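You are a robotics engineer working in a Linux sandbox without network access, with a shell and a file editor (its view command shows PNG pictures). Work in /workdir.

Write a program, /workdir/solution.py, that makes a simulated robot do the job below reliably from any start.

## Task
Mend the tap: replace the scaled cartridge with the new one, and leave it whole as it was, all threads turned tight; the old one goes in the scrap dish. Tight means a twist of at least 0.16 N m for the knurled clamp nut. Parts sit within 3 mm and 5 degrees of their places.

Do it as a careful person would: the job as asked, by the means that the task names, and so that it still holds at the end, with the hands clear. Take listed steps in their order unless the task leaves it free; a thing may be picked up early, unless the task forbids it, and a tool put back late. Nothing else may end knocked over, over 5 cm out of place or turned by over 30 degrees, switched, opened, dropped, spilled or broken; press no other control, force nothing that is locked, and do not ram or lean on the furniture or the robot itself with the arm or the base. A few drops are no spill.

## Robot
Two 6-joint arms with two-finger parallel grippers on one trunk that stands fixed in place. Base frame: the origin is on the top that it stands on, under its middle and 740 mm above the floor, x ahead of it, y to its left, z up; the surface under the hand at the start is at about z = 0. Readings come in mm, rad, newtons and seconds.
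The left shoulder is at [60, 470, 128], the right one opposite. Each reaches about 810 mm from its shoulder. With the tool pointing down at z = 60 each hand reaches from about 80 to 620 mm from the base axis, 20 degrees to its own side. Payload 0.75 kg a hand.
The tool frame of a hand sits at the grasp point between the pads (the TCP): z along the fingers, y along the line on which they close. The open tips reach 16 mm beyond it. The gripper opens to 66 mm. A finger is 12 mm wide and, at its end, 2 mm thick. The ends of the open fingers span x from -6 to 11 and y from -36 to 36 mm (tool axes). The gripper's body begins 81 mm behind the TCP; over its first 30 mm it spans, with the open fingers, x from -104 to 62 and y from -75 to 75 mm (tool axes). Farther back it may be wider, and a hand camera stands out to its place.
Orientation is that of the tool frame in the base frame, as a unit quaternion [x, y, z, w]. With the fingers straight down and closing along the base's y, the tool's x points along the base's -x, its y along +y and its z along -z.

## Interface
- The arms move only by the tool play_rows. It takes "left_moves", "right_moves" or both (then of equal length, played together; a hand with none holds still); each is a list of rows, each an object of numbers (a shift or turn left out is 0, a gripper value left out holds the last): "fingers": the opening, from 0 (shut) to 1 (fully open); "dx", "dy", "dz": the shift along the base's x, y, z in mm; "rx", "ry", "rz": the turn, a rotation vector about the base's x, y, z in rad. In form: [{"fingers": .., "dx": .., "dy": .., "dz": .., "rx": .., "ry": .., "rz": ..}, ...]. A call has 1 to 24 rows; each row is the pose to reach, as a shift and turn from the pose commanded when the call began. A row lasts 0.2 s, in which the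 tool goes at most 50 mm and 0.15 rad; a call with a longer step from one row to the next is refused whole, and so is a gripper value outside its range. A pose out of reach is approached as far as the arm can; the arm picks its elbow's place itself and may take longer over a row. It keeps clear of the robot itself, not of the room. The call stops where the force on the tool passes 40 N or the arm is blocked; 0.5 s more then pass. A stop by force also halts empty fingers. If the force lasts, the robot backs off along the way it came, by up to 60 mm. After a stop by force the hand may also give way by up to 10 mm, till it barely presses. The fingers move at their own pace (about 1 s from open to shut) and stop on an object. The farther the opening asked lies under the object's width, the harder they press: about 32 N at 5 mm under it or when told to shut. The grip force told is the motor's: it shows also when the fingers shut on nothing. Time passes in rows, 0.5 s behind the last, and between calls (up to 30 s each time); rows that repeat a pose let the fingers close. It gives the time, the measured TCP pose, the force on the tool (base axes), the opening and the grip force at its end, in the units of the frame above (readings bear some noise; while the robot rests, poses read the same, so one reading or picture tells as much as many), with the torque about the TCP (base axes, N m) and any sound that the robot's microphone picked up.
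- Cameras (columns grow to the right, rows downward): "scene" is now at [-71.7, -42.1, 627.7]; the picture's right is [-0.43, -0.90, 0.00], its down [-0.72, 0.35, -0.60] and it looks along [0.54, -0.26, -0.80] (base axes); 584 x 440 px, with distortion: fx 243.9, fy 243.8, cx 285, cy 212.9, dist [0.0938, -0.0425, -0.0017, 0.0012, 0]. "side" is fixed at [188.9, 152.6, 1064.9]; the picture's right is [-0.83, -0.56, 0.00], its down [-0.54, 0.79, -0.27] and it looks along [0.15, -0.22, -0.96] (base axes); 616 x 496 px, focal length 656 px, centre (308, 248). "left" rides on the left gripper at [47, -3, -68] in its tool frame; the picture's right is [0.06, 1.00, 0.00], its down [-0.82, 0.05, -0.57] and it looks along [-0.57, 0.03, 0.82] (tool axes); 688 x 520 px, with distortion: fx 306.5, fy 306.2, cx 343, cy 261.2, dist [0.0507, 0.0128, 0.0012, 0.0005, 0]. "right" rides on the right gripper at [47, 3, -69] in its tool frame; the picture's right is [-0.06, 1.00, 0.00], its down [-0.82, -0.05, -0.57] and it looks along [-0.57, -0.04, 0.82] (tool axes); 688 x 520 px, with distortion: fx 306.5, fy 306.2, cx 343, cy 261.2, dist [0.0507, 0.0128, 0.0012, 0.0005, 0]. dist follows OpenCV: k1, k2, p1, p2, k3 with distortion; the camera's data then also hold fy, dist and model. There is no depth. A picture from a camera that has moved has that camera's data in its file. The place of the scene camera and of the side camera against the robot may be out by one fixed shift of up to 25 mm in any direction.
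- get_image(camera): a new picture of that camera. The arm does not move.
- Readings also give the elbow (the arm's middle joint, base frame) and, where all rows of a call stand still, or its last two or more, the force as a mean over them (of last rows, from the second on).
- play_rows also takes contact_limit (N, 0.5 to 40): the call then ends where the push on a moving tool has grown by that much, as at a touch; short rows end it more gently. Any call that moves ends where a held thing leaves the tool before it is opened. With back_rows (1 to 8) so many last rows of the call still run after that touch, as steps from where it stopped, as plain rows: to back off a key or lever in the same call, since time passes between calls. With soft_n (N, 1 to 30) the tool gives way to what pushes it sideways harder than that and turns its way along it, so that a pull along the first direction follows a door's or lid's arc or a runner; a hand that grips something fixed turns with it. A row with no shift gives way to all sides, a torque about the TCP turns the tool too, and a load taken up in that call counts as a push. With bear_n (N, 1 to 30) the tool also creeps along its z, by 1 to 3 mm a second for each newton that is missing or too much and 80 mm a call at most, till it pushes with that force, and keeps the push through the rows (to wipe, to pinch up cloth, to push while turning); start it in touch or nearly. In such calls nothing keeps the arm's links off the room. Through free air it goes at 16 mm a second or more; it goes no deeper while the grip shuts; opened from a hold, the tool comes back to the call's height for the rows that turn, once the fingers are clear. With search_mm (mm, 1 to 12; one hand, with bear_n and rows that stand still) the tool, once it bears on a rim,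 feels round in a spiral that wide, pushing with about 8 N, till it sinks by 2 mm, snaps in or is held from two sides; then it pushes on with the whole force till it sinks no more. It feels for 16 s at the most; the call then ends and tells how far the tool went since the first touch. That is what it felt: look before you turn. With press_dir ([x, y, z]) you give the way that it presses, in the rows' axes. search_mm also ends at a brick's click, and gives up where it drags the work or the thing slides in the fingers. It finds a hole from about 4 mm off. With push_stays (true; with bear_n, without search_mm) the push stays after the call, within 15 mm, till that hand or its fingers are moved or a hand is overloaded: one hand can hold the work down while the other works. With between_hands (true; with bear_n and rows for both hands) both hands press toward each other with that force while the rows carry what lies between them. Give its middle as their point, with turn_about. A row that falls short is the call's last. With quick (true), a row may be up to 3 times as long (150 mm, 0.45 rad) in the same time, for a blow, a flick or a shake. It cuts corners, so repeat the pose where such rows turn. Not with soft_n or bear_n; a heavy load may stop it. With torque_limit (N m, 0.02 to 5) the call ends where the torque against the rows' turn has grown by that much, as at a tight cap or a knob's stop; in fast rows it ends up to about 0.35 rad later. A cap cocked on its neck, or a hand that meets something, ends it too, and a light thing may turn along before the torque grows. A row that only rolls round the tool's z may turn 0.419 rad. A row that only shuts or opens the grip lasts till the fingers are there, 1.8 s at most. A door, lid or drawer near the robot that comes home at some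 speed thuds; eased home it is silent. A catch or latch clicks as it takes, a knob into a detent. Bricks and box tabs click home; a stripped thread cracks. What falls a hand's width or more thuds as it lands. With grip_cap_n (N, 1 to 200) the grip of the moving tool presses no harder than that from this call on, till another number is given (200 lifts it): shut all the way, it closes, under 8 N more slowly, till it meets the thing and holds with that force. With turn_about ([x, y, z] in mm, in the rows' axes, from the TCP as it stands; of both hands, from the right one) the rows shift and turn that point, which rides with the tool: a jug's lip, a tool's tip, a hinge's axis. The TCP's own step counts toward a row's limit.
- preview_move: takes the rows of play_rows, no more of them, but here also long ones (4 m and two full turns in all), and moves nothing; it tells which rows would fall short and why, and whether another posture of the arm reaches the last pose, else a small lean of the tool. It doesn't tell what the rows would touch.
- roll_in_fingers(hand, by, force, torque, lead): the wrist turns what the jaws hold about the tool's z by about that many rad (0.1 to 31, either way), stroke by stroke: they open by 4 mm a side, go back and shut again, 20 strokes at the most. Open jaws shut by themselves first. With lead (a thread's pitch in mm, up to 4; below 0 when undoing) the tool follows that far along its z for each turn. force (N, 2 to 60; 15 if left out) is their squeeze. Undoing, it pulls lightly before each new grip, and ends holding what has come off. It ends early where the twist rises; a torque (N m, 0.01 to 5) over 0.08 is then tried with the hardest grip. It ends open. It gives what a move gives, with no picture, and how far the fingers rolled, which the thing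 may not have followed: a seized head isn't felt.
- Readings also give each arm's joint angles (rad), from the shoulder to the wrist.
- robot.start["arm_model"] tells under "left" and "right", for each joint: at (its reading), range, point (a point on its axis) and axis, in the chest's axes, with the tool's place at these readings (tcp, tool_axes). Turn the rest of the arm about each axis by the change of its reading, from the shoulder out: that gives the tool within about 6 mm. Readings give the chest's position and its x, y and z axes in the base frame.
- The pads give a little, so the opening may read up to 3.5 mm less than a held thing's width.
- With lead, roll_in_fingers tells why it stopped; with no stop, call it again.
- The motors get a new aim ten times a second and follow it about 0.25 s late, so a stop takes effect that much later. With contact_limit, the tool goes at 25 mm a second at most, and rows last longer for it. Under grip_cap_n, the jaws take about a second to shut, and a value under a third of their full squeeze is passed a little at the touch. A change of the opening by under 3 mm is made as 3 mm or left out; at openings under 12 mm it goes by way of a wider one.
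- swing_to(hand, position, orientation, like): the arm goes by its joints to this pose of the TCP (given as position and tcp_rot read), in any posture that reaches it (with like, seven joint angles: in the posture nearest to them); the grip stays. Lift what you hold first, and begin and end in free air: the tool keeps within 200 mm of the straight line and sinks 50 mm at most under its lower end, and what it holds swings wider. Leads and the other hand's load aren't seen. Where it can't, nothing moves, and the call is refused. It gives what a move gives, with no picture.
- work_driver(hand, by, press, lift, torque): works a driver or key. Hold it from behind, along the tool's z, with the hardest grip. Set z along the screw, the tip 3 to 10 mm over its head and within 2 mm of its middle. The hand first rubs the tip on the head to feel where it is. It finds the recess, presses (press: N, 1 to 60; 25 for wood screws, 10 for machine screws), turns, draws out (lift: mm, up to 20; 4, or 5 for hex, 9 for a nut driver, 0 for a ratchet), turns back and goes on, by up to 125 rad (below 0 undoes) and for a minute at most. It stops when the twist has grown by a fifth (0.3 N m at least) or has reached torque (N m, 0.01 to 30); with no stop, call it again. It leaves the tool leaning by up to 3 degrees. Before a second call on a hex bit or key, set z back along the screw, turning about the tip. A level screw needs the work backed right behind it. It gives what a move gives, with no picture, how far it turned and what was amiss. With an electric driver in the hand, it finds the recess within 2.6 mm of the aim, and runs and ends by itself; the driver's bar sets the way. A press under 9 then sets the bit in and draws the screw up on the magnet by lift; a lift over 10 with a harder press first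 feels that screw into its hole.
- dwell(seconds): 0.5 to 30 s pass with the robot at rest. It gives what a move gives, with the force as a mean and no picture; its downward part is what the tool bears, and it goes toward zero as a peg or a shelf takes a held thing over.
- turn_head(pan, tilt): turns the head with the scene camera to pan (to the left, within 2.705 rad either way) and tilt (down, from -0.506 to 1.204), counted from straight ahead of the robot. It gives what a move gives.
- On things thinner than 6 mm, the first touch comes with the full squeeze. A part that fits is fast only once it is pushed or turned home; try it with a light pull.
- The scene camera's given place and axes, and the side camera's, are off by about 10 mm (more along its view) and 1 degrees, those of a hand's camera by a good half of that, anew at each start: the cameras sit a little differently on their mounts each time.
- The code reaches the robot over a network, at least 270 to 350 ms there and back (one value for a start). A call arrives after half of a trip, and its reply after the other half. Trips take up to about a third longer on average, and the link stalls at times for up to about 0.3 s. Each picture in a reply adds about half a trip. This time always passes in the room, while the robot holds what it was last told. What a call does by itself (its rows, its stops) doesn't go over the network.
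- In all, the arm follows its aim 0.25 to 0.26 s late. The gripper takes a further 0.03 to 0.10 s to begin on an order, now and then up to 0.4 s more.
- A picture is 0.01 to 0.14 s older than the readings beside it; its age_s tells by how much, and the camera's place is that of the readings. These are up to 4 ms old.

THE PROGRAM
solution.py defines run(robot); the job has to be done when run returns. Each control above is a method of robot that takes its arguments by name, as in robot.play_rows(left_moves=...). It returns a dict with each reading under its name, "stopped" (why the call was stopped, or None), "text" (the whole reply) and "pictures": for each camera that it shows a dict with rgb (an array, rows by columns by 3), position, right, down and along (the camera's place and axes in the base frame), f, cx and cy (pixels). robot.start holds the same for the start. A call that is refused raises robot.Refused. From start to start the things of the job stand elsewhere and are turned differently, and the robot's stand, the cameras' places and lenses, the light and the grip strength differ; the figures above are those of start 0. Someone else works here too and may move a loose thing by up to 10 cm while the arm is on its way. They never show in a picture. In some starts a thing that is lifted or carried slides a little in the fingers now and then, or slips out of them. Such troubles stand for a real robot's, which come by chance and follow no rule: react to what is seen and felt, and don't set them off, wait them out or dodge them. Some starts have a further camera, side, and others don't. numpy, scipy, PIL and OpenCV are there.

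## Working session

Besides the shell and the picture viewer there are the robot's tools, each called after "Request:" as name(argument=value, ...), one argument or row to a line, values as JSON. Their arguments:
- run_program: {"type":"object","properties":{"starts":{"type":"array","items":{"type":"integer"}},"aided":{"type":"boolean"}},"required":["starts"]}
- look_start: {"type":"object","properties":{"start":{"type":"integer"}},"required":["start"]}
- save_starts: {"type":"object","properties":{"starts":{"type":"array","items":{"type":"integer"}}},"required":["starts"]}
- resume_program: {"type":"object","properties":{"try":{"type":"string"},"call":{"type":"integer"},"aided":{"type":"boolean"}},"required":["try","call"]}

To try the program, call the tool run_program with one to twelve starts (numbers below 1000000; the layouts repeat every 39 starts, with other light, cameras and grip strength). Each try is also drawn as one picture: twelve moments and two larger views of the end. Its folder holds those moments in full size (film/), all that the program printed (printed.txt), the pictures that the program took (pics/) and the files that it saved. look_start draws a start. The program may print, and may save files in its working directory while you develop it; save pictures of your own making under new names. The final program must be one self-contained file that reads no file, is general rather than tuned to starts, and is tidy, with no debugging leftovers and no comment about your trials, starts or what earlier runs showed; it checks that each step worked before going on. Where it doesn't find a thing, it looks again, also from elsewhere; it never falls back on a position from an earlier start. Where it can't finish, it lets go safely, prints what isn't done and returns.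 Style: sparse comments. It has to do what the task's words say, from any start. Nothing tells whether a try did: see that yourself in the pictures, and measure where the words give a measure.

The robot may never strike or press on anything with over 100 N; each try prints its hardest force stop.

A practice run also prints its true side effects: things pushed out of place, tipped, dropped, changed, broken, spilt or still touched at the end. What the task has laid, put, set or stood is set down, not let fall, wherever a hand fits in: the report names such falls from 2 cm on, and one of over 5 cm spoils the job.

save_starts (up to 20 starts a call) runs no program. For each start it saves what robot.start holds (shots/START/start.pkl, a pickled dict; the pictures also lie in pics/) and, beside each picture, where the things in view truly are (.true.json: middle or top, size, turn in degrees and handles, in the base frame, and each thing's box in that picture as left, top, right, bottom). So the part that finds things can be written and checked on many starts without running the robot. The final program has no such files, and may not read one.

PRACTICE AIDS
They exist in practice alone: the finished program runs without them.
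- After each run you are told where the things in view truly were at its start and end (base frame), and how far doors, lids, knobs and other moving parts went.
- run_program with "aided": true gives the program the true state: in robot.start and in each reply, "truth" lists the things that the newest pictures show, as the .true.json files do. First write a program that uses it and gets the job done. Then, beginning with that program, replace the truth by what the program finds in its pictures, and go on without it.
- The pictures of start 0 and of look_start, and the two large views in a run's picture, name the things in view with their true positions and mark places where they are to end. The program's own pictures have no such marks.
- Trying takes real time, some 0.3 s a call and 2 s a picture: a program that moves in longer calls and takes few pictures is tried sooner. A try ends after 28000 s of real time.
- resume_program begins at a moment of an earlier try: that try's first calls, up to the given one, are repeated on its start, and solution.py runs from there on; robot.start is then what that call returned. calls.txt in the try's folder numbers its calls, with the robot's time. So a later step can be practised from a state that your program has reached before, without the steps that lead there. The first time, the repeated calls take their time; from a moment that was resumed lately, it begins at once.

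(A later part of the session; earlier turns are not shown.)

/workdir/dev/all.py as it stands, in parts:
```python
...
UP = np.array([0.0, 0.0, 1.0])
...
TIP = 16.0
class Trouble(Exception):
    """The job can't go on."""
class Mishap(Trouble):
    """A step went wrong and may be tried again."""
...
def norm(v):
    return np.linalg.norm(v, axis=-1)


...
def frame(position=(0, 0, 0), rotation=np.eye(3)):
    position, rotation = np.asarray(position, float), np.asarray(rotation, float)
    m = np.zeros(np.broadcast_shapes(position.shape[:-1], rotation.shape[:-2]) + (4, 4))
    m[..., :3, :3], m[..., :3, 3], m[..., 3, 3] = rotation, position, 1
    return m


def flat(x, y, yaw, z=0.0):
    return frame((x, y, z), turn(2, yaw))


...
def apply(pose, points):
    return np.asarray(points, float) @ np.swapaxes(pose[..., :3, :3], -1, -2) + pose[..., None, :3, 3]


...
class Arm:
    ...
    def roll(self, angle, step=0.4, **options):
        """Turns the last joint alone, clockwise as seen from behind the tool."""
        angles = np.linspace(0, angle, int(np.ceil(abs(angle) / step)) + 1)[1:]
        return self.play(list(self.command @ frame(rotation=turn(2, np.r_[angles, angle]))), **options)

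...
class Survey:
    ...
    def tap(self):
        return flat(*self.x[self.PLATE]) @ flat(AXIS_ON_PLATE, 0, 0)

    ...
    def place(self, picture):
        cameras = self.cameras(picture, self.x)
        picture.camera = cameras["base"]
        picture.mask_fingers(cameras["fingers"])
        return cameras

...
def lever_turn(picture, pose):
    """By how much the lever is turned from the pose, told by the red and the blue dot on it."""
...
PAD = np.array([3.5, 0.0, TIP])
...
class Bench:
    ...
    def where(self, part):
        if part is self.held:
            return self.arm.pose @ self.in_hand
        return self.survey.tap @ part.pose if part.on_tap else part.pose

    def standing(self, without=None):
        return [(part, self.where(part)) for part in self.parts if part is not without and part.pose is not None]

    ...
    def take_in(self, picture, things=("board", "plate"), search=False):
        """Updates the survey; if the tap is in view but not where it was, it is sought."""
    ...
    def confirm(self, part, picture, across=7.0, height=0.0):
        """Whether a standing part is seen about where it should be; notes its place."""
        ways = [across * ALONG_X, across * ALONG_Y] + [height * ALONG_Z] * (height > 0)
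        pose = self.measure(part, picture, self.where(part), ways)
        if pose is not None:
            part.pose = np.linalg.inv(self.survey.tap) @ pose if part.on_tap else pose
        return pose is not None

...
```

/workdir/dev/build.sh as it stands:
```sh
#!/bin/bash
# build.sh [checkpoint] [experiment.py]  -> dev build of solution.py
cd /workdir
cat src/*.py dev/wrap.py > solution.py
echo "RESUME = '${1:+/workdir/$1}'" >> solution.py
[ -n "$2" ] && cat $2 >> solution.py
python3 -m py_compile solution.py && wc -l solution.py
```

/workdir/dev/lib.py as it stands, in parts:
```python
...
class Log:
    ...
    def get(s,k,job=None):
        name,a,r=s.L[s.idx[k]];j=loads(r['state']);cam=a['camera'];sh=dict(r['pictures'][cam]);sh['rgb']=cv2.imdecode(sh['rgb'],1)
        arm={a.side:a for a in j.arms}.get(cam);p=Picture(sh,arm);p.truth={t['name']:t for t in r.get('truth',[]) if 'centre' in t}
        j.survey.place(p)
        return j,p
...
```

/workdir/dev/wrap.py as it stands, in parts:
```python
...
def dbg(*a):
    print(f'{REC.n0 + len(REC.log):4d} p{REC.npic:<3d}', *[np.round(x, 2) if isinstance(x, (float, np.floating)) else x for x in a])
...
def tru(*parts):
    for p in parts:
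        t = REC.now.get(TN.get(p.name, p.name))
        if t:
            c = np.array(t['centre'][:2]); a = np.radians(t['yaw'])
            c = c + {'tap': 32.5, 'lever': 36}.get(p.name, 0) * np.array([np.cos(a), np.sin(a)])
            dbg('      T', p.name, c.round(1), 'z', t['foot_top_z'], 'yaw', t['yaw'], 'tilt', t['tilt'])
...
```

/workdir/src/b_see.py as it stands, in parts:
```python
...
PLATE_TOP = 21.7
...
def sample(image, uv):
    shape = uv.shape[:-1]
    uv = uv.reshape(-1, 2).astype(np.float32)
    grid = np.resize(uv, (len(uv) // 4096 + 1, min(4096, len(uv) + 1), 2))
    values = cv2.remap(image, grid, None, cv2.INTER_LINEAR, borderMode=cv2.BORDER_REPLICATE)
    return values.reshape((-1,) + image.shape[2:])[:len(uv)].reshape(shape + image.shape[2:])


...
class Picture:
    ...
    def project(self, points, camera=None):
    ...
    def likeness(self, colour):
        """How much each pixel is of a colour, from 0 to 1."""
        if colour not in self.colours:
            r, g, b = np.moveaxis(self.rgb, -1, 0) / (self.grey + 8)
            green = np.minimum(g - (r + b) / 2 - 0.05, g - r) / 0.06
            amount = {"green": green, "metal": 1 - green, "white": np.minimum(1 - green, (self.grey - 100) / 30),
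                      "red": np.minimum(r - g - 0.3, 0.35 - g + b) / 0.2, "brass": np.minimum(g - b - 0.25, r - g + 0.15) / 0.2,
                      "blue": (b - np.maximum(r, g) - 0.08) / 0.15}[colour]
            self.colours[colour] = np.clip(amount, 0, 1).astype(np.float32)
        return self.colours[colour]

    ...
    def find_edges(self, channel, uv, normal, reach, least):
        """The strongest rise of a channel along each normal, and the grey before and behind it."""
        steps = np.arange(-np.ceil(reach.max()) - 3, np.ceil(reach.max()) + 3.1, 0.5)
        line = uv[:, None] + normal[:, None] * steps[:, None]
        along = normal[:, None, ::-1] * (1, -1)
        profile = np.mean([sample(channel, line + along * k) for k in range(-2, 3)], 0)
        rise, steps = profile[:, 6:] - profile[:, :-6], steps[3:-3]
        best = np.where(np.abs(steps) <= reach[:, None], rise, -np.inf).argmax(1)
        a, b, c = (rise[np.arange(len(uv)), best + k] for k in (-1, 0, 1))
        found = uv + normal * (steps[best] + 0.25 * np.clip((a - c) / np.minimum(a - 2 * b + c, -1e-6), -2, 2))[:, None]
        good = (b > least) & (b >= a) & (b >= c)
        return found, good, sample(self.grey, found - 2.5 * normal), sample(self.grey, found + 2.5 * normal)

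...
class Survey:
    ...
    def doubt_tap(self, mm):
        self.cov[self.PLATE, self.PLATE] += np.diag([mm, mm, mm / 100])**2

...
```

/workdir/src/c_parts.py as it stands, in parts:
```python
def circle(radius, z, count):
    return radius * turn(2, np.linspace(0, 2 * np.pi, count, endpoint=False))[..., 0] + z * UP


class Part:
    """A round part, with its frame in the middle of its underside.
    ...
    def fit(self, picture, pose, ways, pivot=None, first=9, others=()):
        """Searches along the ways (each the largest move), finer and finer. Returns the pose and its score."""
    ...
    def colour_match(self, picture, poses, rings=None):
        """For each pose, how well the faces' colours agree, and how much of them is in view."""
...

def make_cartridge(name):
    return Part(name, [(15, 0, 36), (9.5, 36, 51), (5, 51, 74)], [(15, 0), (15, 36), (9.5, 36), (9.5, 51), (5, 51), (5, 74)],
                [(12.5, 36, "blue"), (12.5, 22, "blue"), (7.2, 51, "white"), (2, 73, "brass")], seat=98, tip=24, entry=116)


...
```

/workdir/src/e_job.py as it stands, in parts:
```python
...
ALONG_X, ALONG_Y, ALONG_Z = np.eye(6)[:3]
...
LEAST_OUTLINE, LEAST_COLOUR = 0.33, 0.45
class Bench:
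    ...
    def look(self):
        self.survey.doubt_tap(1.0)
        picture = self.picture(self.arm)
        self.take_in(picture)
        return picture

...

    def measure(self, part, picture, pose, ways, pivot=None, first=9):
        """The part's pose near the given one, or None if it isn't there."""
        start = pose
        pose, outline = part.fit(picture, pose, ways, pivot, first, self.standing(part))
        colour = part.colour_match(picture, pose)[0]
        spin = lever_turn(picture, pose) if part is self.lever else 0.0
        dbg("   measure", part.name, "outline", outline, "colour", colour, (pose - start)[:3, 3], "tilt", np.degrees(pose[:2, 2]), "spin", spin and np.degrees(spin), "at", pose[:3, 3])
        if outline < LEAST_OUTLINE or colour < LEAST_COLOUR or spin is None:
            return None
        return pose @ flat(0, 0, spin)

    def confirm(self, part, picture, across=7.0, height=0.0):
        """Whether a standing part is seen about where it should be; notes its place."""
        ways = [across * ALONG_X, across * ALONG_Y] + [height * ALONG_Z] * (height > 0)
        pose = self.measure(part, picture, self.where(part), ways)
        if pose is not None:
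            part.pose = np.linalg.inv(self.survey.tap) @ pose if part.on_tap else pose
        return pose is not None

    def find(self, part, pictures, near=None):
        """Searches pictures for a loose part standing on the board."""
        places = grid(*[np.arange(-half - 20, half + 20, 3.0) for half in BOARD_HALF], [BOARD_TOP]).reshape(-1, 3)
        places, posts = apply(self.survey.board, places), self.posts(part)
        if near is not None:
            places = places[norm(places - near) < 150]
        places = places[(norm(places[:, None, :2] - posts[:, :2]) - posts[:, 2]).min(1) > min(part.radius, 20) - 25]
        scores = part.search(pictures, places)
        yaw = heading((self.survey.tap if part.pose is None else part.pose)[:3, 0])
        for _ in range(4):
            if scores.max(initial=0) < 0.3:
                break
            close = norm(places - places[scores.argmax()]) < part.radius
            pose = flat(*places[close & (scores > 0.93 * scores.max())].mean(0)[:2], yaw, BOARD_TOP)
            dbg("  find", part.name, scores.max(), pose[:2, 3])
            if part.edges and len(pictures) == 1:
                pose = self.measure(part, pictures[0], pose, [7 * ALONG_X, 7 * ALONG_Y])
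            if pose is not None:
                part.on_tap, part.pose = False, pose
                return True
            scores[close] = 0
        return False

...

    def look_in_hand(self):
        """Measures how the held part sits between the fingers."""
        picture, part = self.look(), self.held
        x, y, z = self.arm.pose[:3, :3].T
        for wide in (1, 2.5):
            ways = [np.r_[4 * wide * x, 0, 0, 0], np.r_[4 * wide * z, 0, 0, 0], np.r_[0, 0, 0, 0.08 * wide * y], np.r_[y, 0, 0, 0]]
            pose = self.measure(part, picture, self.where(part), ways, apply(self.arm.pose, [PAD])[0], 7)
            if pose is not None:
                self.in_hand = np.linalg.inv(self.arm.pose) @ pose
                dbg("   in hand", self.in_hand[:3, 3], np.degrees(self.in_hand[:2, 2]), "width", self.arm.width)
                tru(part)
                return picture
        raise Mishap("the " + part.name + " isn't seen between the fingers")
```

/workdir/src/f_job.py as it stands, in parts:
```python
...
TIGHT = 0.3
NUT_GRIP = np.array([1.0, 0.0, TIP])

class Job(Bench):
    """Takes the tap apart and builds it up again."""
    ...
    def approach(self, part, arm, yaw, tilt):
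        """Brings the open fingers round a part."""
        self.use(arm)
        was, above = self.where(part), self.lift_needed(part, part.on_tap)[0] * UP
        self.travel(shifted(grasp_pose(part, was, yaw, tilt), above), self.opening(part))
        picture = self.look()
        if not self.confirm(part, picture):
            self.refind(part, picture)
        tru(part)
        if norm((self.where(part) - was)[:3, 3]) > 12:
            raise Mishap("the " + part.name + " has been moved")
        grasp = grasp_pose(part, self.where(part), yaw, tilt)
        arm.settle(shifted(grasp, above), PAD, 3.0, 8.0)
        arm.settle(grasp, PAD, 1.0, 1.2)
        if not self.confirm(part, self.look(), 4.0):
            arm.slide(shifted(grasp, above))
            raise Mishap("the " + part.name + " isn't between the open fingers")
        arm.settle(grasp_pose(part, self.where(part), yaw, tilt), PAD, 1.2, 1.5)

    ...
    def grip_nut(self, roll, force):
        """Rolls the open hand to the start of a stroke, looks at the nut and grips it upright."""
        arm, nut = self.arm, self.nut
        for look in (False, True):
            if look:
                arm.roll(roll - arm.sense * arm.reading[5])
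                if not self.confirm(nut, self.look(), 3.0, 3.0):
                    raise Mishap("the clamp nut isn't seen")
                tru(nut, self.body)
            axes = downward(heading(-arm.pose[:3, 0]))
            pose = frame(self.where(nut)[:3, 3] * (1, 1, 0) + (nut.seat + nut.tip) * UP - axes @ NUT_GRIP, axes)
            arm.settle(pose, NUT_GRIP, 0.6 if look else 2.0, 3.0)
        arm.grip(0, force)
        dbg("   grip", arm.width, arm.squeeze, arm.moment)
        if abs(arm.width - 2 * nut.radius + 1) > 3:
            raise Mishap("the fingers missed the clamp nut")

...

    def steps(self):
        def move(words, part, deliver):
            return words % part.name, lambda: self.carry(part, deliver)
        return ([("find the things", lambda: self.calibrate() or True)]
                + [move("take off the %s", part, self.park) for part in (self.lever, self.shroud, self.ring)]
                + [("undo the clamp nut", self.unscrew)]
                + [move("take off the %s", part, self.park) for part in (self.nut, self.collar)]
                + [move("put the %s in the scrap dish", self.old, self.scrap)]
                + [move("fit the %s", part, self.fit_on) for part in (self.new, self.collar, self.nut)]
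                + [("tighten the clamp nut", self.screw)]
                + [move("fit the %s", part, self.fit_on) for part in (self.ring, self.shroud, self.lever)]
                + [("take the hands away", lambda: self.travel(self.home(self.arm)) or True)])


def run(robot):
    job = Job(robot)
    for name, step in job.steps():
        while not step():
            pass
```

```bash
cd /workdir && python3 - <<'E'
def edit(p,*pairs):
    s=open(p).read()
    for a,b in pairs:
        assert s.count(a)==1,(a,s.count(a)); s=s.replace(a,b)
    open(p,'w').write(s)
open('/workdir/dev/ed.py','w').write('''def edit(p,*pairs):
    p='/workdir/src/'+p if '/' not in p else p
    s=open(p).read()
    for a,b in pairs:
        assert s.count(a)==1,(a,s.count(a)); s=s.replace(a,b)
    open(p,'w').write(s)
def between(p,a,b,new):
    p='/workdir/src/'+p if '/' not in p else p
    s=open(p).read();i=s.index(a);j=s.index(b,i+1) if b else len(s)
    open(p,'w').write(s[:i]+new+s[j:])
''')
import sys;sys.path.insert(0,'dev')
from ed import *
between('c_parts.py','def make_cartridge',None,'''def make_cartridge(name, body, boss):
    return Part(name, [(15, 0, 36), (10, 36, 51), (5, 51, 74)], [(15, 0), (15, 36), (10, 36), (10, 51), (5, 51), (5, 74)],
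                [(12.5, 36, body), (12.5, 26, body), (7.5, 51, boss), (2, 73, "brass")], seat=98, tip=24, entry=116)


def make_parts():
    return [
        Part("tap", [(26, PLATE_TOP, 98), (19, 98, 116)], limb=[(x, 16, 76, 96) for x in range(36, 109, 12)]),
        Part("lever", [(24, 0, 20.5), (20, 20.5, 24.3)], [(24, 0), (24, 20.5), (20, 24.3)], [(15, 24.3, "not green")],
             seat=160, tip=4, entry=172, limb=[(x, 13, 14 + x / 6, 25 + x / 6) for x in range(26, 87, 10)]),
        Part("shroud", [(26, 0, 60.8), (25.6, 60.8, 61.4)], [(26, 0), (25.6, 61.4), (8.2, 61.4)],
             [(13, 61.4, "not green"), (22, 61.4, "not green")], seat=98, tip=30, entry=145),
        Part("limiter ring", [(14.9, 0, 8)], [(14.9, 0), (14.9, 8), (5.7, 8)], [(8, 8, "red"), (12.5, 8, "red")],
             seat=149, tip=2.5, entry=172),
        Part("clamp nut", [(22.8, 0, 41.2)], [(22.8, 0), (22.8, 41.2), (11, 41.2)],
             [(14, 41, "brass"), (20, 41, "brass")], seat=104, tip=16, entry=116),
        Part("thrust collar", [(14.9, 0, 8)], [(14.9, 0), (14.9, 8), (10.9, 8)], [(13, 8, "white")],
             seat=134, tip=3, entry=149),
        make_cartridge("old cartridge", "tan", "tan"), make_cartridge("new cartridge", "blue", "white"),
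        Part("scrap dish", [(70, 0, 12)], faces=[(25, 4, "red"), (52, 20, "red")])]
''')
between('b_see.py','            amount = {"green"','            self.colours[colour] =','''            amount = {"green": green, "not green": 1 - green,
                      "white": np.minimum(1 - green, np.minimum((self.grey - 55) / 20, (0.45 - np.abs(r - b)) / 0.15)),
                      "tan": np.minimum(np.minimum(r - b - 0.08, r - g + 0.02), 0.35 - r + g) / 0.06,
                      "red": np.minimum(r - g - 0.3, 0.35 - g + b) / 0.2,
                      "brass": np.minimum(g - b - 0.25, r - g + 0.15) / 0.2,
                      "blue": (b - np.maximum(r, g) - 0.08) / 0.15}[colour]
''')
E
cd dev && cat > ih.py <<'E'
from lib import *
G=Log(sys.argv[1])
for k in range(2,G.n+1):
    j,p=G.get(k)
    if not j.held or not p.arm: continue
    j.survey.doubt_tap(1);j.take_in(p);part=j.held;x,y,z=j.arm.pose[:3,:3].T;piv=apply(j.arm.pose,[PAD])[0]
    if getattr(j,'_l',None) is None: pass
    W=[np.r_[4*x,0,0,0],np.r_[4*z,0,0,0],np.r_[y,0,0,0]]
    if k>2 and prev[0]==part.name: j.in_hand=prev[1]
    prev=(part.name,j.in_hand)
    o=[]
    for w in (W,W+[np.r_[0,0,0,.08*y]]):
        pose,s=part.fit(p,j.where(part),w,piv,7,j.standing(part));h=np.linalg.inv(j.arm.pose)@pose
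        o.append(f'{s:.3f} {h[:3,3]} tilt {np.degrees(h[0,2]):.1f} col {part.colour_match(p,pose)[0]:.2f}')
    print(k,part.name,j.in_hand[:3,3],round(np.degrees(j.in_hand[0,2]),1),*o,sep=' | ')
E
sed -i 's/^for k in range/prev=(None,None)\nfor k in range/' ih.py; python3 ih.py 014; python3 - <<'E'
from lib import *
G=Log('014');j,p=G.get(50);j.take_in(p)
import lib;lib.VERBOSE=True
j.confirm(j.old,p)
pose=j.where(j.old)
for f in j.old.faces: print(f,j.old.colour_match(p,pose,[f]),sample(p.rgb,p.project(apply(pose,circle(f[0],f[1],12)))).mean(0))
for k in(45,46,49):
    j,p=G.get(k);j.take_in(p);j.confirm(j.collar,p)
E
```

```text
20 | lever | [ 3.28  0.   20.7 ] | -0.2 | 0.521 [ 3.28  0.11 21.77] tilt -0.2 col 1.00 | 0.533 [ 2.71 -0.09 22.09] tilt 0.9 col 1.00
21 | lever | [ 3.28  0.   20.7 ] | -0.2 | 0.558 [ 3.09  0.06 22.11] tilt -0.2 col 1.00 | 0.568 [ 2.9   0.09 22.06] tilt 0.6 col 0.96
25 | shroud | [ 2.37  0.   45.71] | 0.3 | 0.650 [ 2.43  0.18 45.02] tilt 0.3 col 0.96 | 0.650 [ 2.41  0.18 45.02] tilt 0.4 col 0.95
26 | shroud | [ 2.37  0.   45.71] | 0.3 | 0.634 [ 2.37  0.1  45.15] tilt 0.3 col 0.95 | 0.636 [ 2.33  0.09 45.13] tilt 0.4 col 0.95
30 | limiter ring | [ 2.66  0.   16.91] | 0.5 | 0.667 [ 2.44  0.11 17.34] tilt 0.5 col 1.00 | 0.684 [ 3.07  0.16 16.58] tilt -2.4 col 1.00
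31 | limiter ring | [ 2.66  0.   16.91] | 0.5 | 0.678 [ 2.66  0.02 17.06] tilt 0.5 col 1.00 | 0.679 [ 2.53  0.02 17.11] tilt 1.9 col 1.00
42 | clamp nut | [ 3.66  0.   32.88] | -0.0 | 0.596 [ 3.7   0.27 31.94] tilt -0.0 col 1.00 | 0.608 [ 3.45  0.14 32.52] tilt -0.6 col 1.00
43 | clamp nut | [ 3.66  0.   32.88] | -0.0 | 0.609 [ 3.66  0.21 32.09] tilt -0.0 col 1.00 | 0.609 [ 3.45  0.1  32.72] tilt -0.7 col 1.00
47 | thrust collar | [ 3.98  0.   17.56] | 0.1 | 0.626 [ 3.16  0.11 18.22] tilt 0.1 col 1.00 | 0.653 [ 3.69  0.11 17.69] tilt -2.4 col 1.00
48 | thrust collar | [ 3.98  0.   17.56] | 0.1 | 0.702 [ 3.62  0.07 17.71] tilt 0.1 col 1.00 | 0.702 [ 3.62  0.07 17.71] tilt 0.1 col 1.00
   measure old cartridge outline 0.53 colour 0.98 [0.23 0.29 0.  ] tilt [0. 0.] spin 0.0 at [326.93  86.28  98.  ]
(12.5, 36, 'tan') (np.float64(1.0), np.float64(1.0)) [132.59 118.07  92.25]
(12.5, 26, 'tan') (np.float64(1.0), np.float64(1.0)) [132.71 116.27  88.37]
(7.5, 51, 'tan') (np.float64(1.0), np.float64(1.0)) [127.13 117.98  94.05]
(2, 73, 'brass') (np.float64(0.9166293144226074), np.float64(1.0)) [94.   86.62 49.56]
   look 57 57 [326.48  87.69] 54.8 [ 0.21 -0.18  0.12 -0.05  0.38 -0.13]
   measure thrust collar outline 0.76 colour 0.91 [1.12 0.25 0.  ] tilt [0. 0.] spin 0.0 at [327.61  87.95 134.  ]
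   look 40 40 [326.39  87.42] 54.86 [-0.06  0.13  0.24 -0.21  0.33 -0.07]
   measure thrust collar outline 0.63 colour 0.84 [ 0.38 -0.8   0.  ] tilt [0. 0.] spin 0.0 at [327.73  87.1  134.  ]
   look 1 1 [326.05  86.96] 55.05 [-0.08 -0.11 -0.47  0.6  -0.46  0.51]
   measure thrust collar outline 0.85 colour 1.0 [-0.8   0.25  0.  ] tilt [0. 0.] spin 0.0 at [487.5  315.79   8.  ]
```

```bash
cd /workdir/dev && python3 - <<'E'
from ed import *
between('e_job.py','    def measure(','    def find(self','''    def measure(self, part, picture, pose, ways, pivot=None, first=9):
        """The part's pose near the given one, and a score that is zero if it isn't there."""
        start = pose
        pose, outline = part.fit(picture, pose, ways, pivot, first, self.standing(part))
        colour = part.colour_match(picture, pose)[0]
        spin = lever_turn(picture, pose) if part is self.lever else 0.0
        dbg("   measure", part.name, "outline", outline, "colour", colour, (pose - start)[:3, 3], "tilt", np.degrees(pose[:2, 2]), "spin", spin and np.degrees(spin), "at", pose[:3, 3])
        if outline < LEAST_OUTLINE or colour < LEAST_COLOUR or spin is None:
            return pose, 0.0
        return pose @ flat(0, 0, spin), outline

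    def confirm(self, part, picture, across=7.0, height=0.0):
        """Whether a standing part is seen about where it should be; notes its place."""
        ways = [across * ALONG_X, across * ALONG_Y] + [height * ALONG_Z] * (height > 0)
        pose, score = self.measure(part, picture, self.where(part), ways)
        if score:
            part.pose = np.linalg.inv(self.survey.tap) @ pose if part.on_tap else pose
        return score > 0

''')
edit('e_job.py',('''            if part.edges and len(pictures) == 1:
                pose = self.measure(part, pictures[0], pose, [7 * ALONG_X, 7 * ALONG_Y])
            if pose is not None:
''','''            score = 1.0
            if part.edges and len(pictures) == 1:
                pose, score = self.measure(part, pictures[0], pose, [7 * ALONG_X, 7 * ALONG_Y])
            if score:
'''))
between('e_job.py','    def look_in_hand',None,'''    def look_in_hand(self):
        """Measures how the held part sits between the fingers."""
        picture, part, tool = self.look(), self.held, self.arm.pose
        x, y, z = np.c_[tool[:3, :3].T, np.zeros((3, 3))]
        pitch, best = np.roll(y, 3), 0.0
        # A turn in the fingers is believed only where it fits clearly better.
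        for ways in ([4 * x, y, 4 * z], [4 * x, y, 4 * z, 0.1 * pitch], [10 * x, 10 * z, 0.3 * pitch]):
            pose, score = self.measure(part, picture, self.where(part), ways, apply(tool, [PAD])[0], 7)
            if score > best + 0.045:
                best, self.in_hand = score, np.linalg.inv(tool) @ pose
        dbg("   in hand", self.in_hand[:3, 3], np.degrees(self.in_hand[:2, 2]), "width", self.arm.width)
        tru(part)
        if not best:
            raise Mishap("the " + part.name + " isn't seen between the fingers")
        return picture
''')
edit('f_job.py',("NUT_GRIP = np.array([1.0, 0.0, TIP])","NUT_GRIP = np.array([1.5, 0.0, TIP])"),
("if norm((self.where(part) - was)[:3, 3]) > 12:","if norm((self.where(part) - was)[:3, 3]) > 12 or norm((self.where(part) - was)[:3, 0]) > 0.15:"),
("frame(self.where(nut)[:3, 3] * (1, 1, 0) + (nut.seat + nut.tip) * UP","frame(self.survey.tap[:3, 3] + (nut.seat + nut.tip) * UP"))
between('f_job.py','def run(robot)',None,'''def run(robot):
    job = Job(robot)
    steps = job.steps()
    for i, (_, step) in enumerate(steps):
        try:
            job.persist(step)
        except (Trouble, robot.Refused) as trouble:
            print("Stopped:", trouble)
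            print("Not done:", "; ".join(words for words, _ in steps[i:]))
            return
''')
edit('f_job.py',('''    def steps(self):''','''    def recover(self):
        """Frees the hand after a mishap."""
        if self.held:
            raise Trouble("still holding")

    def persist(self, step):
        for _ in range(8):
            try:
                if step():
                    return
            except Mishap as mishap:
                print("Trying again:", mishap)
                self.recover()
        raise Trouble("it failed too often")

    def steps(self):'''))
E
cd .. && ls runs/014_start1/*.pkl && dev/build.sh runs/014_start1/ck07_190.pkl && sed -n 188,193p runs/014_start1/calls.txt | cut -c1-200
```

```text
runs/014_start1/ck00_0.pkl
runs/014_start1/ck01_38.pkl
runs/014_start1/ck02_59.pkl
runs/014_start1/ck03_84.pkl
runs/014_start1/ck04_104.pkl
runs/014_start1/ck05_149.pkl
runs/014_start1/ck06_167.pkl
runs/014_start1/ck07_190.pkl
runs/014_start1/log.pkl
1399 solution.py
188 394.4 s play_rows
189 397.5 s play_rows
190 397.9 s get_image
191 402.4 s play_rows
192 408.2 s play_rows
193 409.5 s play_rows
```

Request:
resume_program(
  try="014_start1",
  call=190,
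  aided=true,
)

```text
start 1: the program ran to its end; ended at 799 s after 262 calls; force stops 0; side effects: mixer cartridge is still touched; picture: runs/015_start1/film.png
truly, at the start (base frame, mm): mixer tap body middle [339.0, 115.0, 62.0], turned -124.0 degrees; new cartridge middle [427.0, -55.0, 45.0], turned 37.0 degrees; chrome shroud middle [321.0, 88.0, 129.0], turned -124.0 degrees; tap lever middle [341.0, 118.0, 179.0], turned -124.0 degrees; scrap dish top [285.0, -200.0, 12.0], turned -90.0 degrees; scrap dish middle [285.0, -200.0, 19.0], turned -90.0 degrees; green work board middle [365.0, 50.0, 4.0], turned -90.0 degrees; leaflet middle [635.0, 50.0, 133.0], turned -90.0 degrees
truly, at the end (base frame, mm): mixer tap body middle [339.0, 114.0, 62.0], turned -125.0 degrees; new cartridge middle [321.0, 86.0, 165.0], turned 38.0 degrees; thrust collar middle [480.0, 317.0, 12.0], turned -126.0 degrees; knurled clamp nut middle [243.0, -41.0, 29.0], turned 30.0 degrees; chrome shroud middle [391.0, 290.0, 39.0], turned -125.0 degrees; tap lever middle [223.0, 230.0, 27.0], turned 57.0 degrees; scaled cartridge middle [287.0, -198.0, 49.0], turned -126.0 degrees; scrap dish top [285.0, -201.0, 12.0], turned -90.0 degrees; green work board middle [365.0, 49.0, 4.0], turned -90.0 degrees; leaflet middle [635.0, 50.0, 133.0], turned -90.0 degrees; peg tray middle [340.0, -460.0, 15.0], turned -90.0 degrees; scrap dish middle [285.0, -201.0, 19.0], turned -90.0 degrees; peg middle [225.0, -450.0, 8.0], turned -100.0 degrees
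]
 437 p37     look 3 3 [325.75  86.65] 54.74 [ 0.2  -0.14 -0.05  0.03 -0.   -0.04]
 437 p37        T new cartridge [319.  86.] z [115.0, 190.0] yaw 38.0 tilt 1
 437 p37        T tap [320.4  87.4] z [8.0, 116.0] yaw -125.0 tilt 0
 437 p37        T new cartridge [319.  86.] z [115.0, 190.0] yaw 38.0 tilt 1
 438 p37        settle 0 [-1.77  3.75 -4.56] [ 1.1   0.56 -0.44]
 439 p37        settle 1 [-1.31  0.62  1.31] [0.47 0.2  0.01]
 440 p37        settle 2 [0.12 0.12 1.92] [ 0.05  0.29 -0.03]
 441 p38     look 4 4 [325.87  86.78] 54.76 [ 0.53 -0.08  0.14  0.11  0.19 -0.1 ]
 441 p38     measure new cartridge outline 0.54 colour 0.69 [-0.06 -0.01  0.03] tilt [-0.27  0.03] spin 0.0 at [325.37  86.5  120.99]
 441 p38     measure new cartridge outline 0.57 colour 0.7 [-1.57  2.32  0.59] tilt [ 1.54 -2.64] spin 0.0 at [323.8   88.83 121.57]
 441 p38     measure new cartridge outline 0.56 colour 0.7 [-1.57  2.32  0.55] tilt [ 1.59 -2.71] spin 0.0 at [323.8   88.82 121.53]
 441 p38     in hand [18.23  0.51 36.54] [-32.33  -0.39] width 28.6
 441 p38        T new cartridge [317.  89.] z [121.0, 196.0] yaw 38.0 tilt 2
 441 p38        settle 0 [ 1.91 -1.14 -1.99] [0.03 0.27 0.02]
 442 p38        settle 1 [ 0.35 -0.17 -2.17] [0.39 0.35 0.  ]
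 443 p38        settle 2 [-0.03  0.06 -0.75] [0.44 0.47 0.08]
 444 p38        push 4.0 went 3.69 [323.48  90.03 156.45] F [ 1.1 -0.5  3.7]
 445 p38        push 4.0 went 1.64 [324.04  89.51 154.81] F [-1.5  1.3  4.2]
 446 p38        push 4.0 went 2.37 [325.2   88.84 152.44] F [ 1.5 -3.  10.5]
 447 p38        push 4.0 went 0.63 [325.49  88.3  151.81] F [-0.4 -0.2 10.6]
 447 p38     sunk to [329.43  82.78 111.54] of [325.87  86.78  98.  ]
 448 p38        push 4.0 went 1.67 [325.63  87.9  150.14] F [-1.1  2.5 11.5]
 449 p38        push 4.0 went 2.8 [325.41  87.89 147.34] F [-1.2  4.1 15.2]
 450 p38        push 4.0 went 0.54 [326.08  87.45 146.8 ] F [-1.2  3.3 16.9]
 451 p39     look 3 3 [325.79  86.63] 54.85 [ 0.63  0.14  0.34  0.05  0.24 -0.17]
 451 p39        T new cartridge [322.  86.] z [106.0, 182.0] yaw 38.0 tilt 3
 451 p39        T tap [320.4  87.4] z [8.0, 116.0] yaw -125.0 tilt 0
 451 p39        T new cartridge [322.  86.] z [106.0, 182.0] yaw 38.0 tilt 3
Trying again: the new cartridge won't go on
Stopped: still holding
Not done: fit the new cartridge; fit the thrust collar; fit the clamp nut; tighten the clamp nut; fit the limiter ring; fit the shroud; fit the lever; take the hands away
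real 590 cpu 16 calls 262 pics 39 t 799
```

```bash
cd /workdir; cut -c1-170 runs/015_start1/printed.txt | head -130
```

```text
 190 p0   == 7 put the old cartridge in the scrap dish t 398 real 0
 190 p0    plan old cartridge True right [79.46 27.  ] [ 289.83 -195.21   12.  ]
 194 p1      look 31 31 [326.71  86.01] 54.74 [0.2  0.4  0.29 0.1  0.14 0.05]
 194 p1      measure old cartridge outline 0.53 colour 0.98 [0.45 0.23 0.  ] tilt [0. 0.] spin 0.0 at [327.15  86.24  98.  ]
 194 p1         T old cartridge [320.  89.] z [98.0, 172.0] yaw -125.0 tilt 0
 194 p1         settle 0 [ 3.07  0.35 11.88] [ 1.32 -0.53 -0.13]
 195 p1         settle 1 [-1.4  -0.42 -7.39] [-0.18  0.18 -0.17]
 195 p1         settle 0 [ -1.4   -0.42 -67.39] [-0.18  0.18 -0.17]
 196 p1         settle 1 [ 0.62  1.9  -1.08] [0.1  0.11 0.43]
 197 p1         settle 2 [ 1.08  0.77 -1.42] [-0.09  0.33  0.17]
 198 p1         settle 3 [ 1.08  0.77 -1.42] [-0.08  0.35  0.11]
 199 p1         settle 4 [-0.78 -0.33 -2.09] [-0.39  0.9   0.16]
 200 p1         settle 5 [ 0.67 -1.59 -2.57] [-0.8   0.35  0.17]
 201 p1         settle 6 [-0.72 -0.58 -2.27] [-1.04  0.09 -0.29]
 202 p1         settle 7 [-0.41  0.51  1.  ] [-0.57  0.15  0.2 ]
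 203 p2      look 32 32 [326.6   85.79] 54.81 [0.28 0.41 0.34 0.18 0.24 0.04]
 203 p2      measure old cartridge outline 0.55 colour 1.0 [0.1  0.53 0.  ] tilt [0. 0.] spin 0.0 at [327.15  86.55  98.  ]
 203 p2         settle 0 [-0.3   0.79  1.1 ] [-0.56  0.13  0.2 ]
 204 p2      grip 28.7 22.3
 206 p3      look 33 33 [326.54  85.68] 54.82 [0.17 0.21 0.21 0.09 0.17 0.05]
 206 p3      measure old cartridge outline 0.59 colour 1.0 [ 0.52  1.38 -0.19] tilt [0.23 0.2 ] spin 0.0 at [327.19  87.63 123.26]
 206 p3      measure old cartridge outline 0.61 colour 1.0 [0.03 0.51 0.07] tilt [ 0.02 -0.93] spin 0.0 at [327.21  88.14 123.33]
 206 p3      measure old cartridge outline 0.61 colour 1.0 [0.12 0.63 0.05] tilt [-0.01 -1.06] spin 0.0 at [327.3   88.25 123.31]
 206 p3      in hand [12.39 -0.26 38.04] [-26.45  -0.02] width 28.7
 206 p3         T old cartridge [319.  88.] z [123.0, 198.0] yaw -125.0 tilt 3
 208 p4      look 2 2 [326.43  85.81] 54.85 [-0.27 -0.26 -0.31  0.01 -0.24  0.1 ]
 208 p4      measure old cartridge outline 0.53 colour 1.0 [ 0.2   0.83 -0.02] tilt [-0.59 -0.31] spin 0.0 at [ 292.1  -193.31   95.99]
 208 p4      measure old cartridge outline 0.56 colour 1.0 [0.15 0.58 0.15] tilt [-0.93 -2.16] spin 0.0 at [ 292.25 -192.73   96.13]
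 208 p4      measure old cartridge outline 0.57 colour 0.98 [-0.03 -0.09  1.07] tilt [-1.13 -3.23] spin 0.0 at [ 292.07 -193.4    97.05]
 208 p4      in hand [11.65 -0.3  38.46] [-26.45  -0.02] width 28.7
 208 p4         T old cartridge [ 286. -194.] z [96.0, 172.0] yaw -125.0 tilt 3
 208 p4     find scrap dish 0.89 [ 291.68 -197.51]
 208 p4         settle 0 [ -0.42  -4.2  -80.99] [-0.31  0.59 -0.06]
 209 p4         settle 1 [-0.19 -0.07 -5.44] [-0.22  0.46  0.25]
 210 p4         settle 2 [-0.24 -0.04 -0.78] [-0.18  0.42  0.4 ]
 211 p4         push 3.0 went 3.29 [ 289.6  -205.69   51.94] F [ 0.4 -0.3  3.2]
 212 p4         push 3.0 went 0.86 [ 290.35 -205.19   51.09] F [-0.5 -1.6  8.8]
 212 p4      down at [ 292.23 -197.71   11.65]
 216 p5      look 73 73 [326.45  87.75] 54.7 [-0.22 -0.31 -0.24 -0.08 -0.12 -0.02]
 216 p5      measure old cartridge outline 0.58 colour 0.86 [-0.73 -2.42  0.  ] tilt [0. 0.] spin 0.0 at [ 291.51 -200.13   12.  ]
 216 p5         T old cartridge [ 287. -197.] z [12.0, 86.0] yaw -126.0 tilt 0
 216 p5   == 8 fit the new cartridge t 447 real 62
 216 p5    plan new cartridge True left [-54.76  27.  ] [326.45  87.75  98.  ]
 220 p6      look 0 0 [326.46  87.75] 54.7 [-0.    0.07  0.05 -0.04  0.02 -0.03]
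 220 p6      measure new cartridge outline 0.59 colour 0.79 [ 1.32 -0.28  0.  ] tilt [0. 0.] spin 0.0 at [433.58 -57.19   8.  ]
 220 p6         T new cartridge [427. -55.] z [8.0, 82.0] yaw 37.0 tilt 0
 220 p6         settle 0 [ 2.04 -0.85  9.15] [-0.84 -0.47  0.16]
 221 p6         settle 1 [-1.15 -0.67 -2.14] [-0.15 -0.27 -0.14]
 221 p6         settle 0 [ -1.15  -0.67 -63.14] [-0.15 -0.27 -0.14]
 222 p6         settle 1 [-0.01 -0.92 -5.83] [0.18 0.1  0.15]
 223 p6         settle 2 [-0.37 -0.89 -0.38] [ 0.56  0.03 -0.44]
 224 p7      look 0 0 [326.46  87.74] 54.7 [ 0.06  0.25  0.19 -0.    0.09 -0.02]
 224 p7      measure new cartridge outline 0.57 colour 0.71 [ 0.32 -0.85  0.  ] tilt [0. 0.] spin 0.0 at [433.9  -58.04   8.  ]
 224 p7         settle 0 [ 0.02 -1.76 -0.19] [ 0.54  0.01 -0.44]
 225 p7         settle 1 [ 1.22 -0.59  0.19] [0.1  0.74 0.21]
 226 p7         settle 2 [ 0.57 -0.15 -0.2 ] [0.74 0.19 0.12]
 227 p7      grip 28.7 22.7
 229 p8      look 0 0 [326.49  87.75] 54.7 [-0.28  0.24  0.2  -0.4   0.14 -0.23]
 229 p8      measure new cartridge outline 0.58 colour 0.73 [ 0.78 -0.56 -1.03] tilt [ 0.02 -0.15] spin 0.0 at [435.2 -58.5  83.4]
 229 p8      measure new cartridge outline 0.59 colour 0.73 [ 0.12 -0.29  0.1 ] tilt [-0.4   0.45] spin 0.0 at [435.32 -58.79  83.5 ]
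 229 p8      measure new cartridge outline 0.59 colour 0.73 [ 0.24 -0.34  0.03] tilt [-0.4   0.44] spin 0.0 at [435.44 -58.84  83.43]
 229 p8      in hand [15.85  0.33 40.73] [-26.84  -0.39] width 28.7
 229 p8         T new cartridge [427. -56.] z [84.0, 159.0] yaw 37.0 tilt 0
 231 p9      look 6 6 [326.16  87.23] 54.79 [ 0.94 -0.15  0.19  0.3   0.27 -0.24]
 231 p9      measure new cartridge outline 0.6 colour 0.73 [-0.1   0.27  0.13] tilt [-0.51  0.74] spin 0.0 at [326.21  85.1  134.71]
 231 p9      measure new cartridge outline 0.6 colour 0.73 [ 0.06 -0.1  -0.05] tilt [-0.61  0.88] spin 0.0 at [326.27  85.01 134.66]
 231 p9      measure new cartridge outline 0.6 colour 0.73 [ 0.08 -0.12 -0.05] tilt [-0.65  0.94] spin 0.0 at [326.29  84.98 134.66]
 231 p9      in hand [16.03  0.4  40.48] [-26.84  -0.39] width 28.7
 231 p9         T new cartridge [318.  88.] z [135.0, 209.0] yaw 35.0 tilt 1
 231 p9         settle 0 [-0.05  2.13 -8.71] [0.73 0.51 0.15]
 232 p9         settle 1 [ 0.65  1.07 -1.03] [0.59 0.17 0.2 ]
 232 p9         settle 0 [ 0.65  1.07 -4.03] [0.59 0.17 0.2 ]
 233 p9         settle 1 [ 0.52 -0.03  0.16] [ 0.52  0.27 -0.03]
 234 p10     look 6 6 [326.18  87.22] 54.84 [ 0.58 -0.23 -0.02  0.23  0.08 -0.08]
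 234 p10     measure new cartridge outline 0.6 colour 0.73 [-0.05  0.02 -0.06] tilt [-0.28  0.55] spin 0.0 at [325.77  87.28 122.92]
 234 p10     measure new cartridge outline 0.6 colour 0.73 [0. 0. 0.] tilt [-0.28  0.55] spin 0.0 at [325.77  87.28 122.92]
 234 p10     measure new cartridge outline 0.6 colour 0.73 [-0.01  0.01 -0.  ] tilt [-0.27  0.52] spin 0.0 at [325.76  87.3  122.92]
 234 p10     in hand [16.1   0.37 40.52] [-26.84  -0.39] width 28.7
 234 p10        T new cartridge [318.  90.] z [123.0, 198.0] yaw 36.0 tilt 1
 234 p10        settle 0 [ 0.4  -0.07 -3.92] [ 0.55  0.28 -0.01]
 235 p10        settle 1 [-2.2  -1.42  0.4 ] [ 0.26  0.54 -0.11]
 236 p10        settle 2 [0.79 0.05 1.13] [ 0.42  0.22 -0.06]
 237 p10        settle 3 [1.21 0.42 1.12] [ 0.55  0.05 -0.14]
 238 p10        settle 4 [ 0.66 -0.31  1.82] [0.26 0.41 0.38]
 239 p10        settle 5 [ 0.24 -1.39 -4.11] [-0.36 -0.01  0.  ]
 240 p10        settle 6 [-0.6  -0.31 -2.73] [ 0.13  0.22 -0.22]
 241 p10        settle 7 [-0.24  1.27 -1.75] [ 0.58 -0.05  0.29]
 242 p10        settle 8 [-0.27 -0.11  0.07] [ 0.16  0.05 -0.22]
 243 p10        push 4.0 went 3.61 [323.88  91.19 158.65] F [ 0.  -0.4  3.4]
 244 p10        push 4.0 went 2.9 [324.12  90.5  155.76] F [ 0.7 -0.5  6.1]
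 245 p10        push 4.0 went 0.94 [324.71  89.93 154.82] F [ 0.9 -1.6  8.9]
 245 p10     sunk to [327.72  85.58 111.54] of [326.18  87.22  98.  ]
 246 p10        push 4.0 went 2.12 [324.83  89.59 152.7 ] F [-0.6  1.1 11.7]
 247 p10        push 4.0 went 2.27 [324.89  89.82 150.43] F [-0.7  0.2 12.4]
 248 p10        push 4.0 went 0.65 [325.07  89.2  149.78] F [-1.8  3.9 16.6]
 249 p11     look 7 7 [326.18  87.22] 54.84 [ 0.6  -0.2   0.04  0.09  0.12 -0.17]
 249 p11        T new cartridge [320.  88.] z [107.0, 181.0] yaw 36.0 tilt 1
 249 p11        T tap [319.4  88.4] z [8.0, 116.0] yaw -125.0 tilt 0
 249 p11        T new cartridge [320.  88.] z [107.0, 181.0] yaw 36.0 tilt 1
 250 p11        settle 0 [-2.2   2.21 -3.46] [ 1.06  0.98 -0.25]
 251 p11        settle 1 [ 0.92  1.49 -0.15] [0.99 0.16 0.26]
 252 p11        settle 2 [-0.95 -0.02  0.9 ] [ 0.65  0.34 -0.19]
 253 p12     look 6 6 [326.11  87.16] 54.8 [ 0.76 -0.16  0.1   0.3   0.16 -0.13]
 253 p12     measure new cartridge outline 0.59 colour 0.75 [ 0.12 -0.34 -0.1 ] tilt [-0.33  0.65] spin 0.0 at [327.1   86.85 121.95]
 253 p12     measure new cartridge outline 0.59 colour 0.75 [0. 0. 0.] tilt [-0.33  0.65] spin 0.0 at [327.1   86.85 121.95]
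 253 p12     measure new cartridge outline 0.59 colour 0.75 [0. 0. 0.] tilt [-0.33  0.65] spin 0.0 at [327.1   86.85 121.95]
 253 p12     in hand [15.85  0.28 40.77] [-26.84  -0.39] width 28.7
 253 p12        T new cartridge [319.  90.] z [122.0, 197.0] yaw 36.0 tilt 2
 253 p12        settle 0 [-0.99  0.3  -2.95] [ 0.65  0.33 -0.22]
 254 p12        settle 1 [ 0.04 -0.75  0.34] [0.13 0.48 0.04]
 255 p12        settle 2 [ 0.51 -0.01  0.2 ] [0.51 0.11 0.  ]
 256 p12        settle 3 [-0.85 -0.34  0.08] [ 0.3   0.61 -0.02]
 257 p12        settle 4 [ 0.64 -1.08  0.67] [ 0.19  0.14 -0.14]
 258 p12        settle 5 [ 0.11  1.19 -0.2 ] [ 0.73  0.28 -0.08]
 259 p12        settle 6 [-0.56 -1.61  1.5 ] [0.1  0.37 0.03]
 260 p12        settle 7 [ 0.23  1.34 -4.6 ] [ 0.35  0.16 -0.05]
 261 p12        settle 8 [ 0.09  0.18 -2.13] [ 0.2  -0.2  -0.06]
 263 p12        push 4.0 went 3.87 [323.85  91.47 159.82] F [ 0.4 -0.9  3. ]
 264 p12        push 4.0 went 2.71 [323.89  91.02 157.11] F [ 1.1 -0.9  4.5]
 265 p12        push 4.0 went 1.92 [324.61  90.3  155.19] F [-0.9 -0.4  7.9]
 266 p12        push 4.0 went 2.02 [324.91  90.01 153.17] F [ 1.7 -2.2 10.6]
 267 p12        push 4.0 went 2.34 [324.72  89.87 150.83] F [-0.5  0.5 11. ]
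 268 p12        push 4.0 went 1.09 [325.27  89.14 149.74] F [-0.1  0.8 13.5]
 268 p12     sunk to [328.7   83.77 106.46] of [326.11  87.16  98.  ]
 269 p12        push 4.0 went 0.65 [325.68  88.51 149.09] F [-2.8  4.2 16.6]
 270 p12        push 4.0 went 1.53 [326.35  87.47 147.56] F [-2.4  4.1 17.7]
 271 p12        push 4.0 went 1.78 [326.84  86.84 145.78] F [-3.5  5.4 22.2]
 272 p12        push 4.0 went 1.18 [326.99  86.79 144.59] F [-4.9  4.7 23.4]
 273 p13     look 6 6 [326.    87.04] 54.76 [ 0.87 -0.11  0.2   0.23  0.22 -0.18]
 273 p13        T new cartridge [322.  85.] z [102.0, 179.0] yaw 36.0 tilt 7
```

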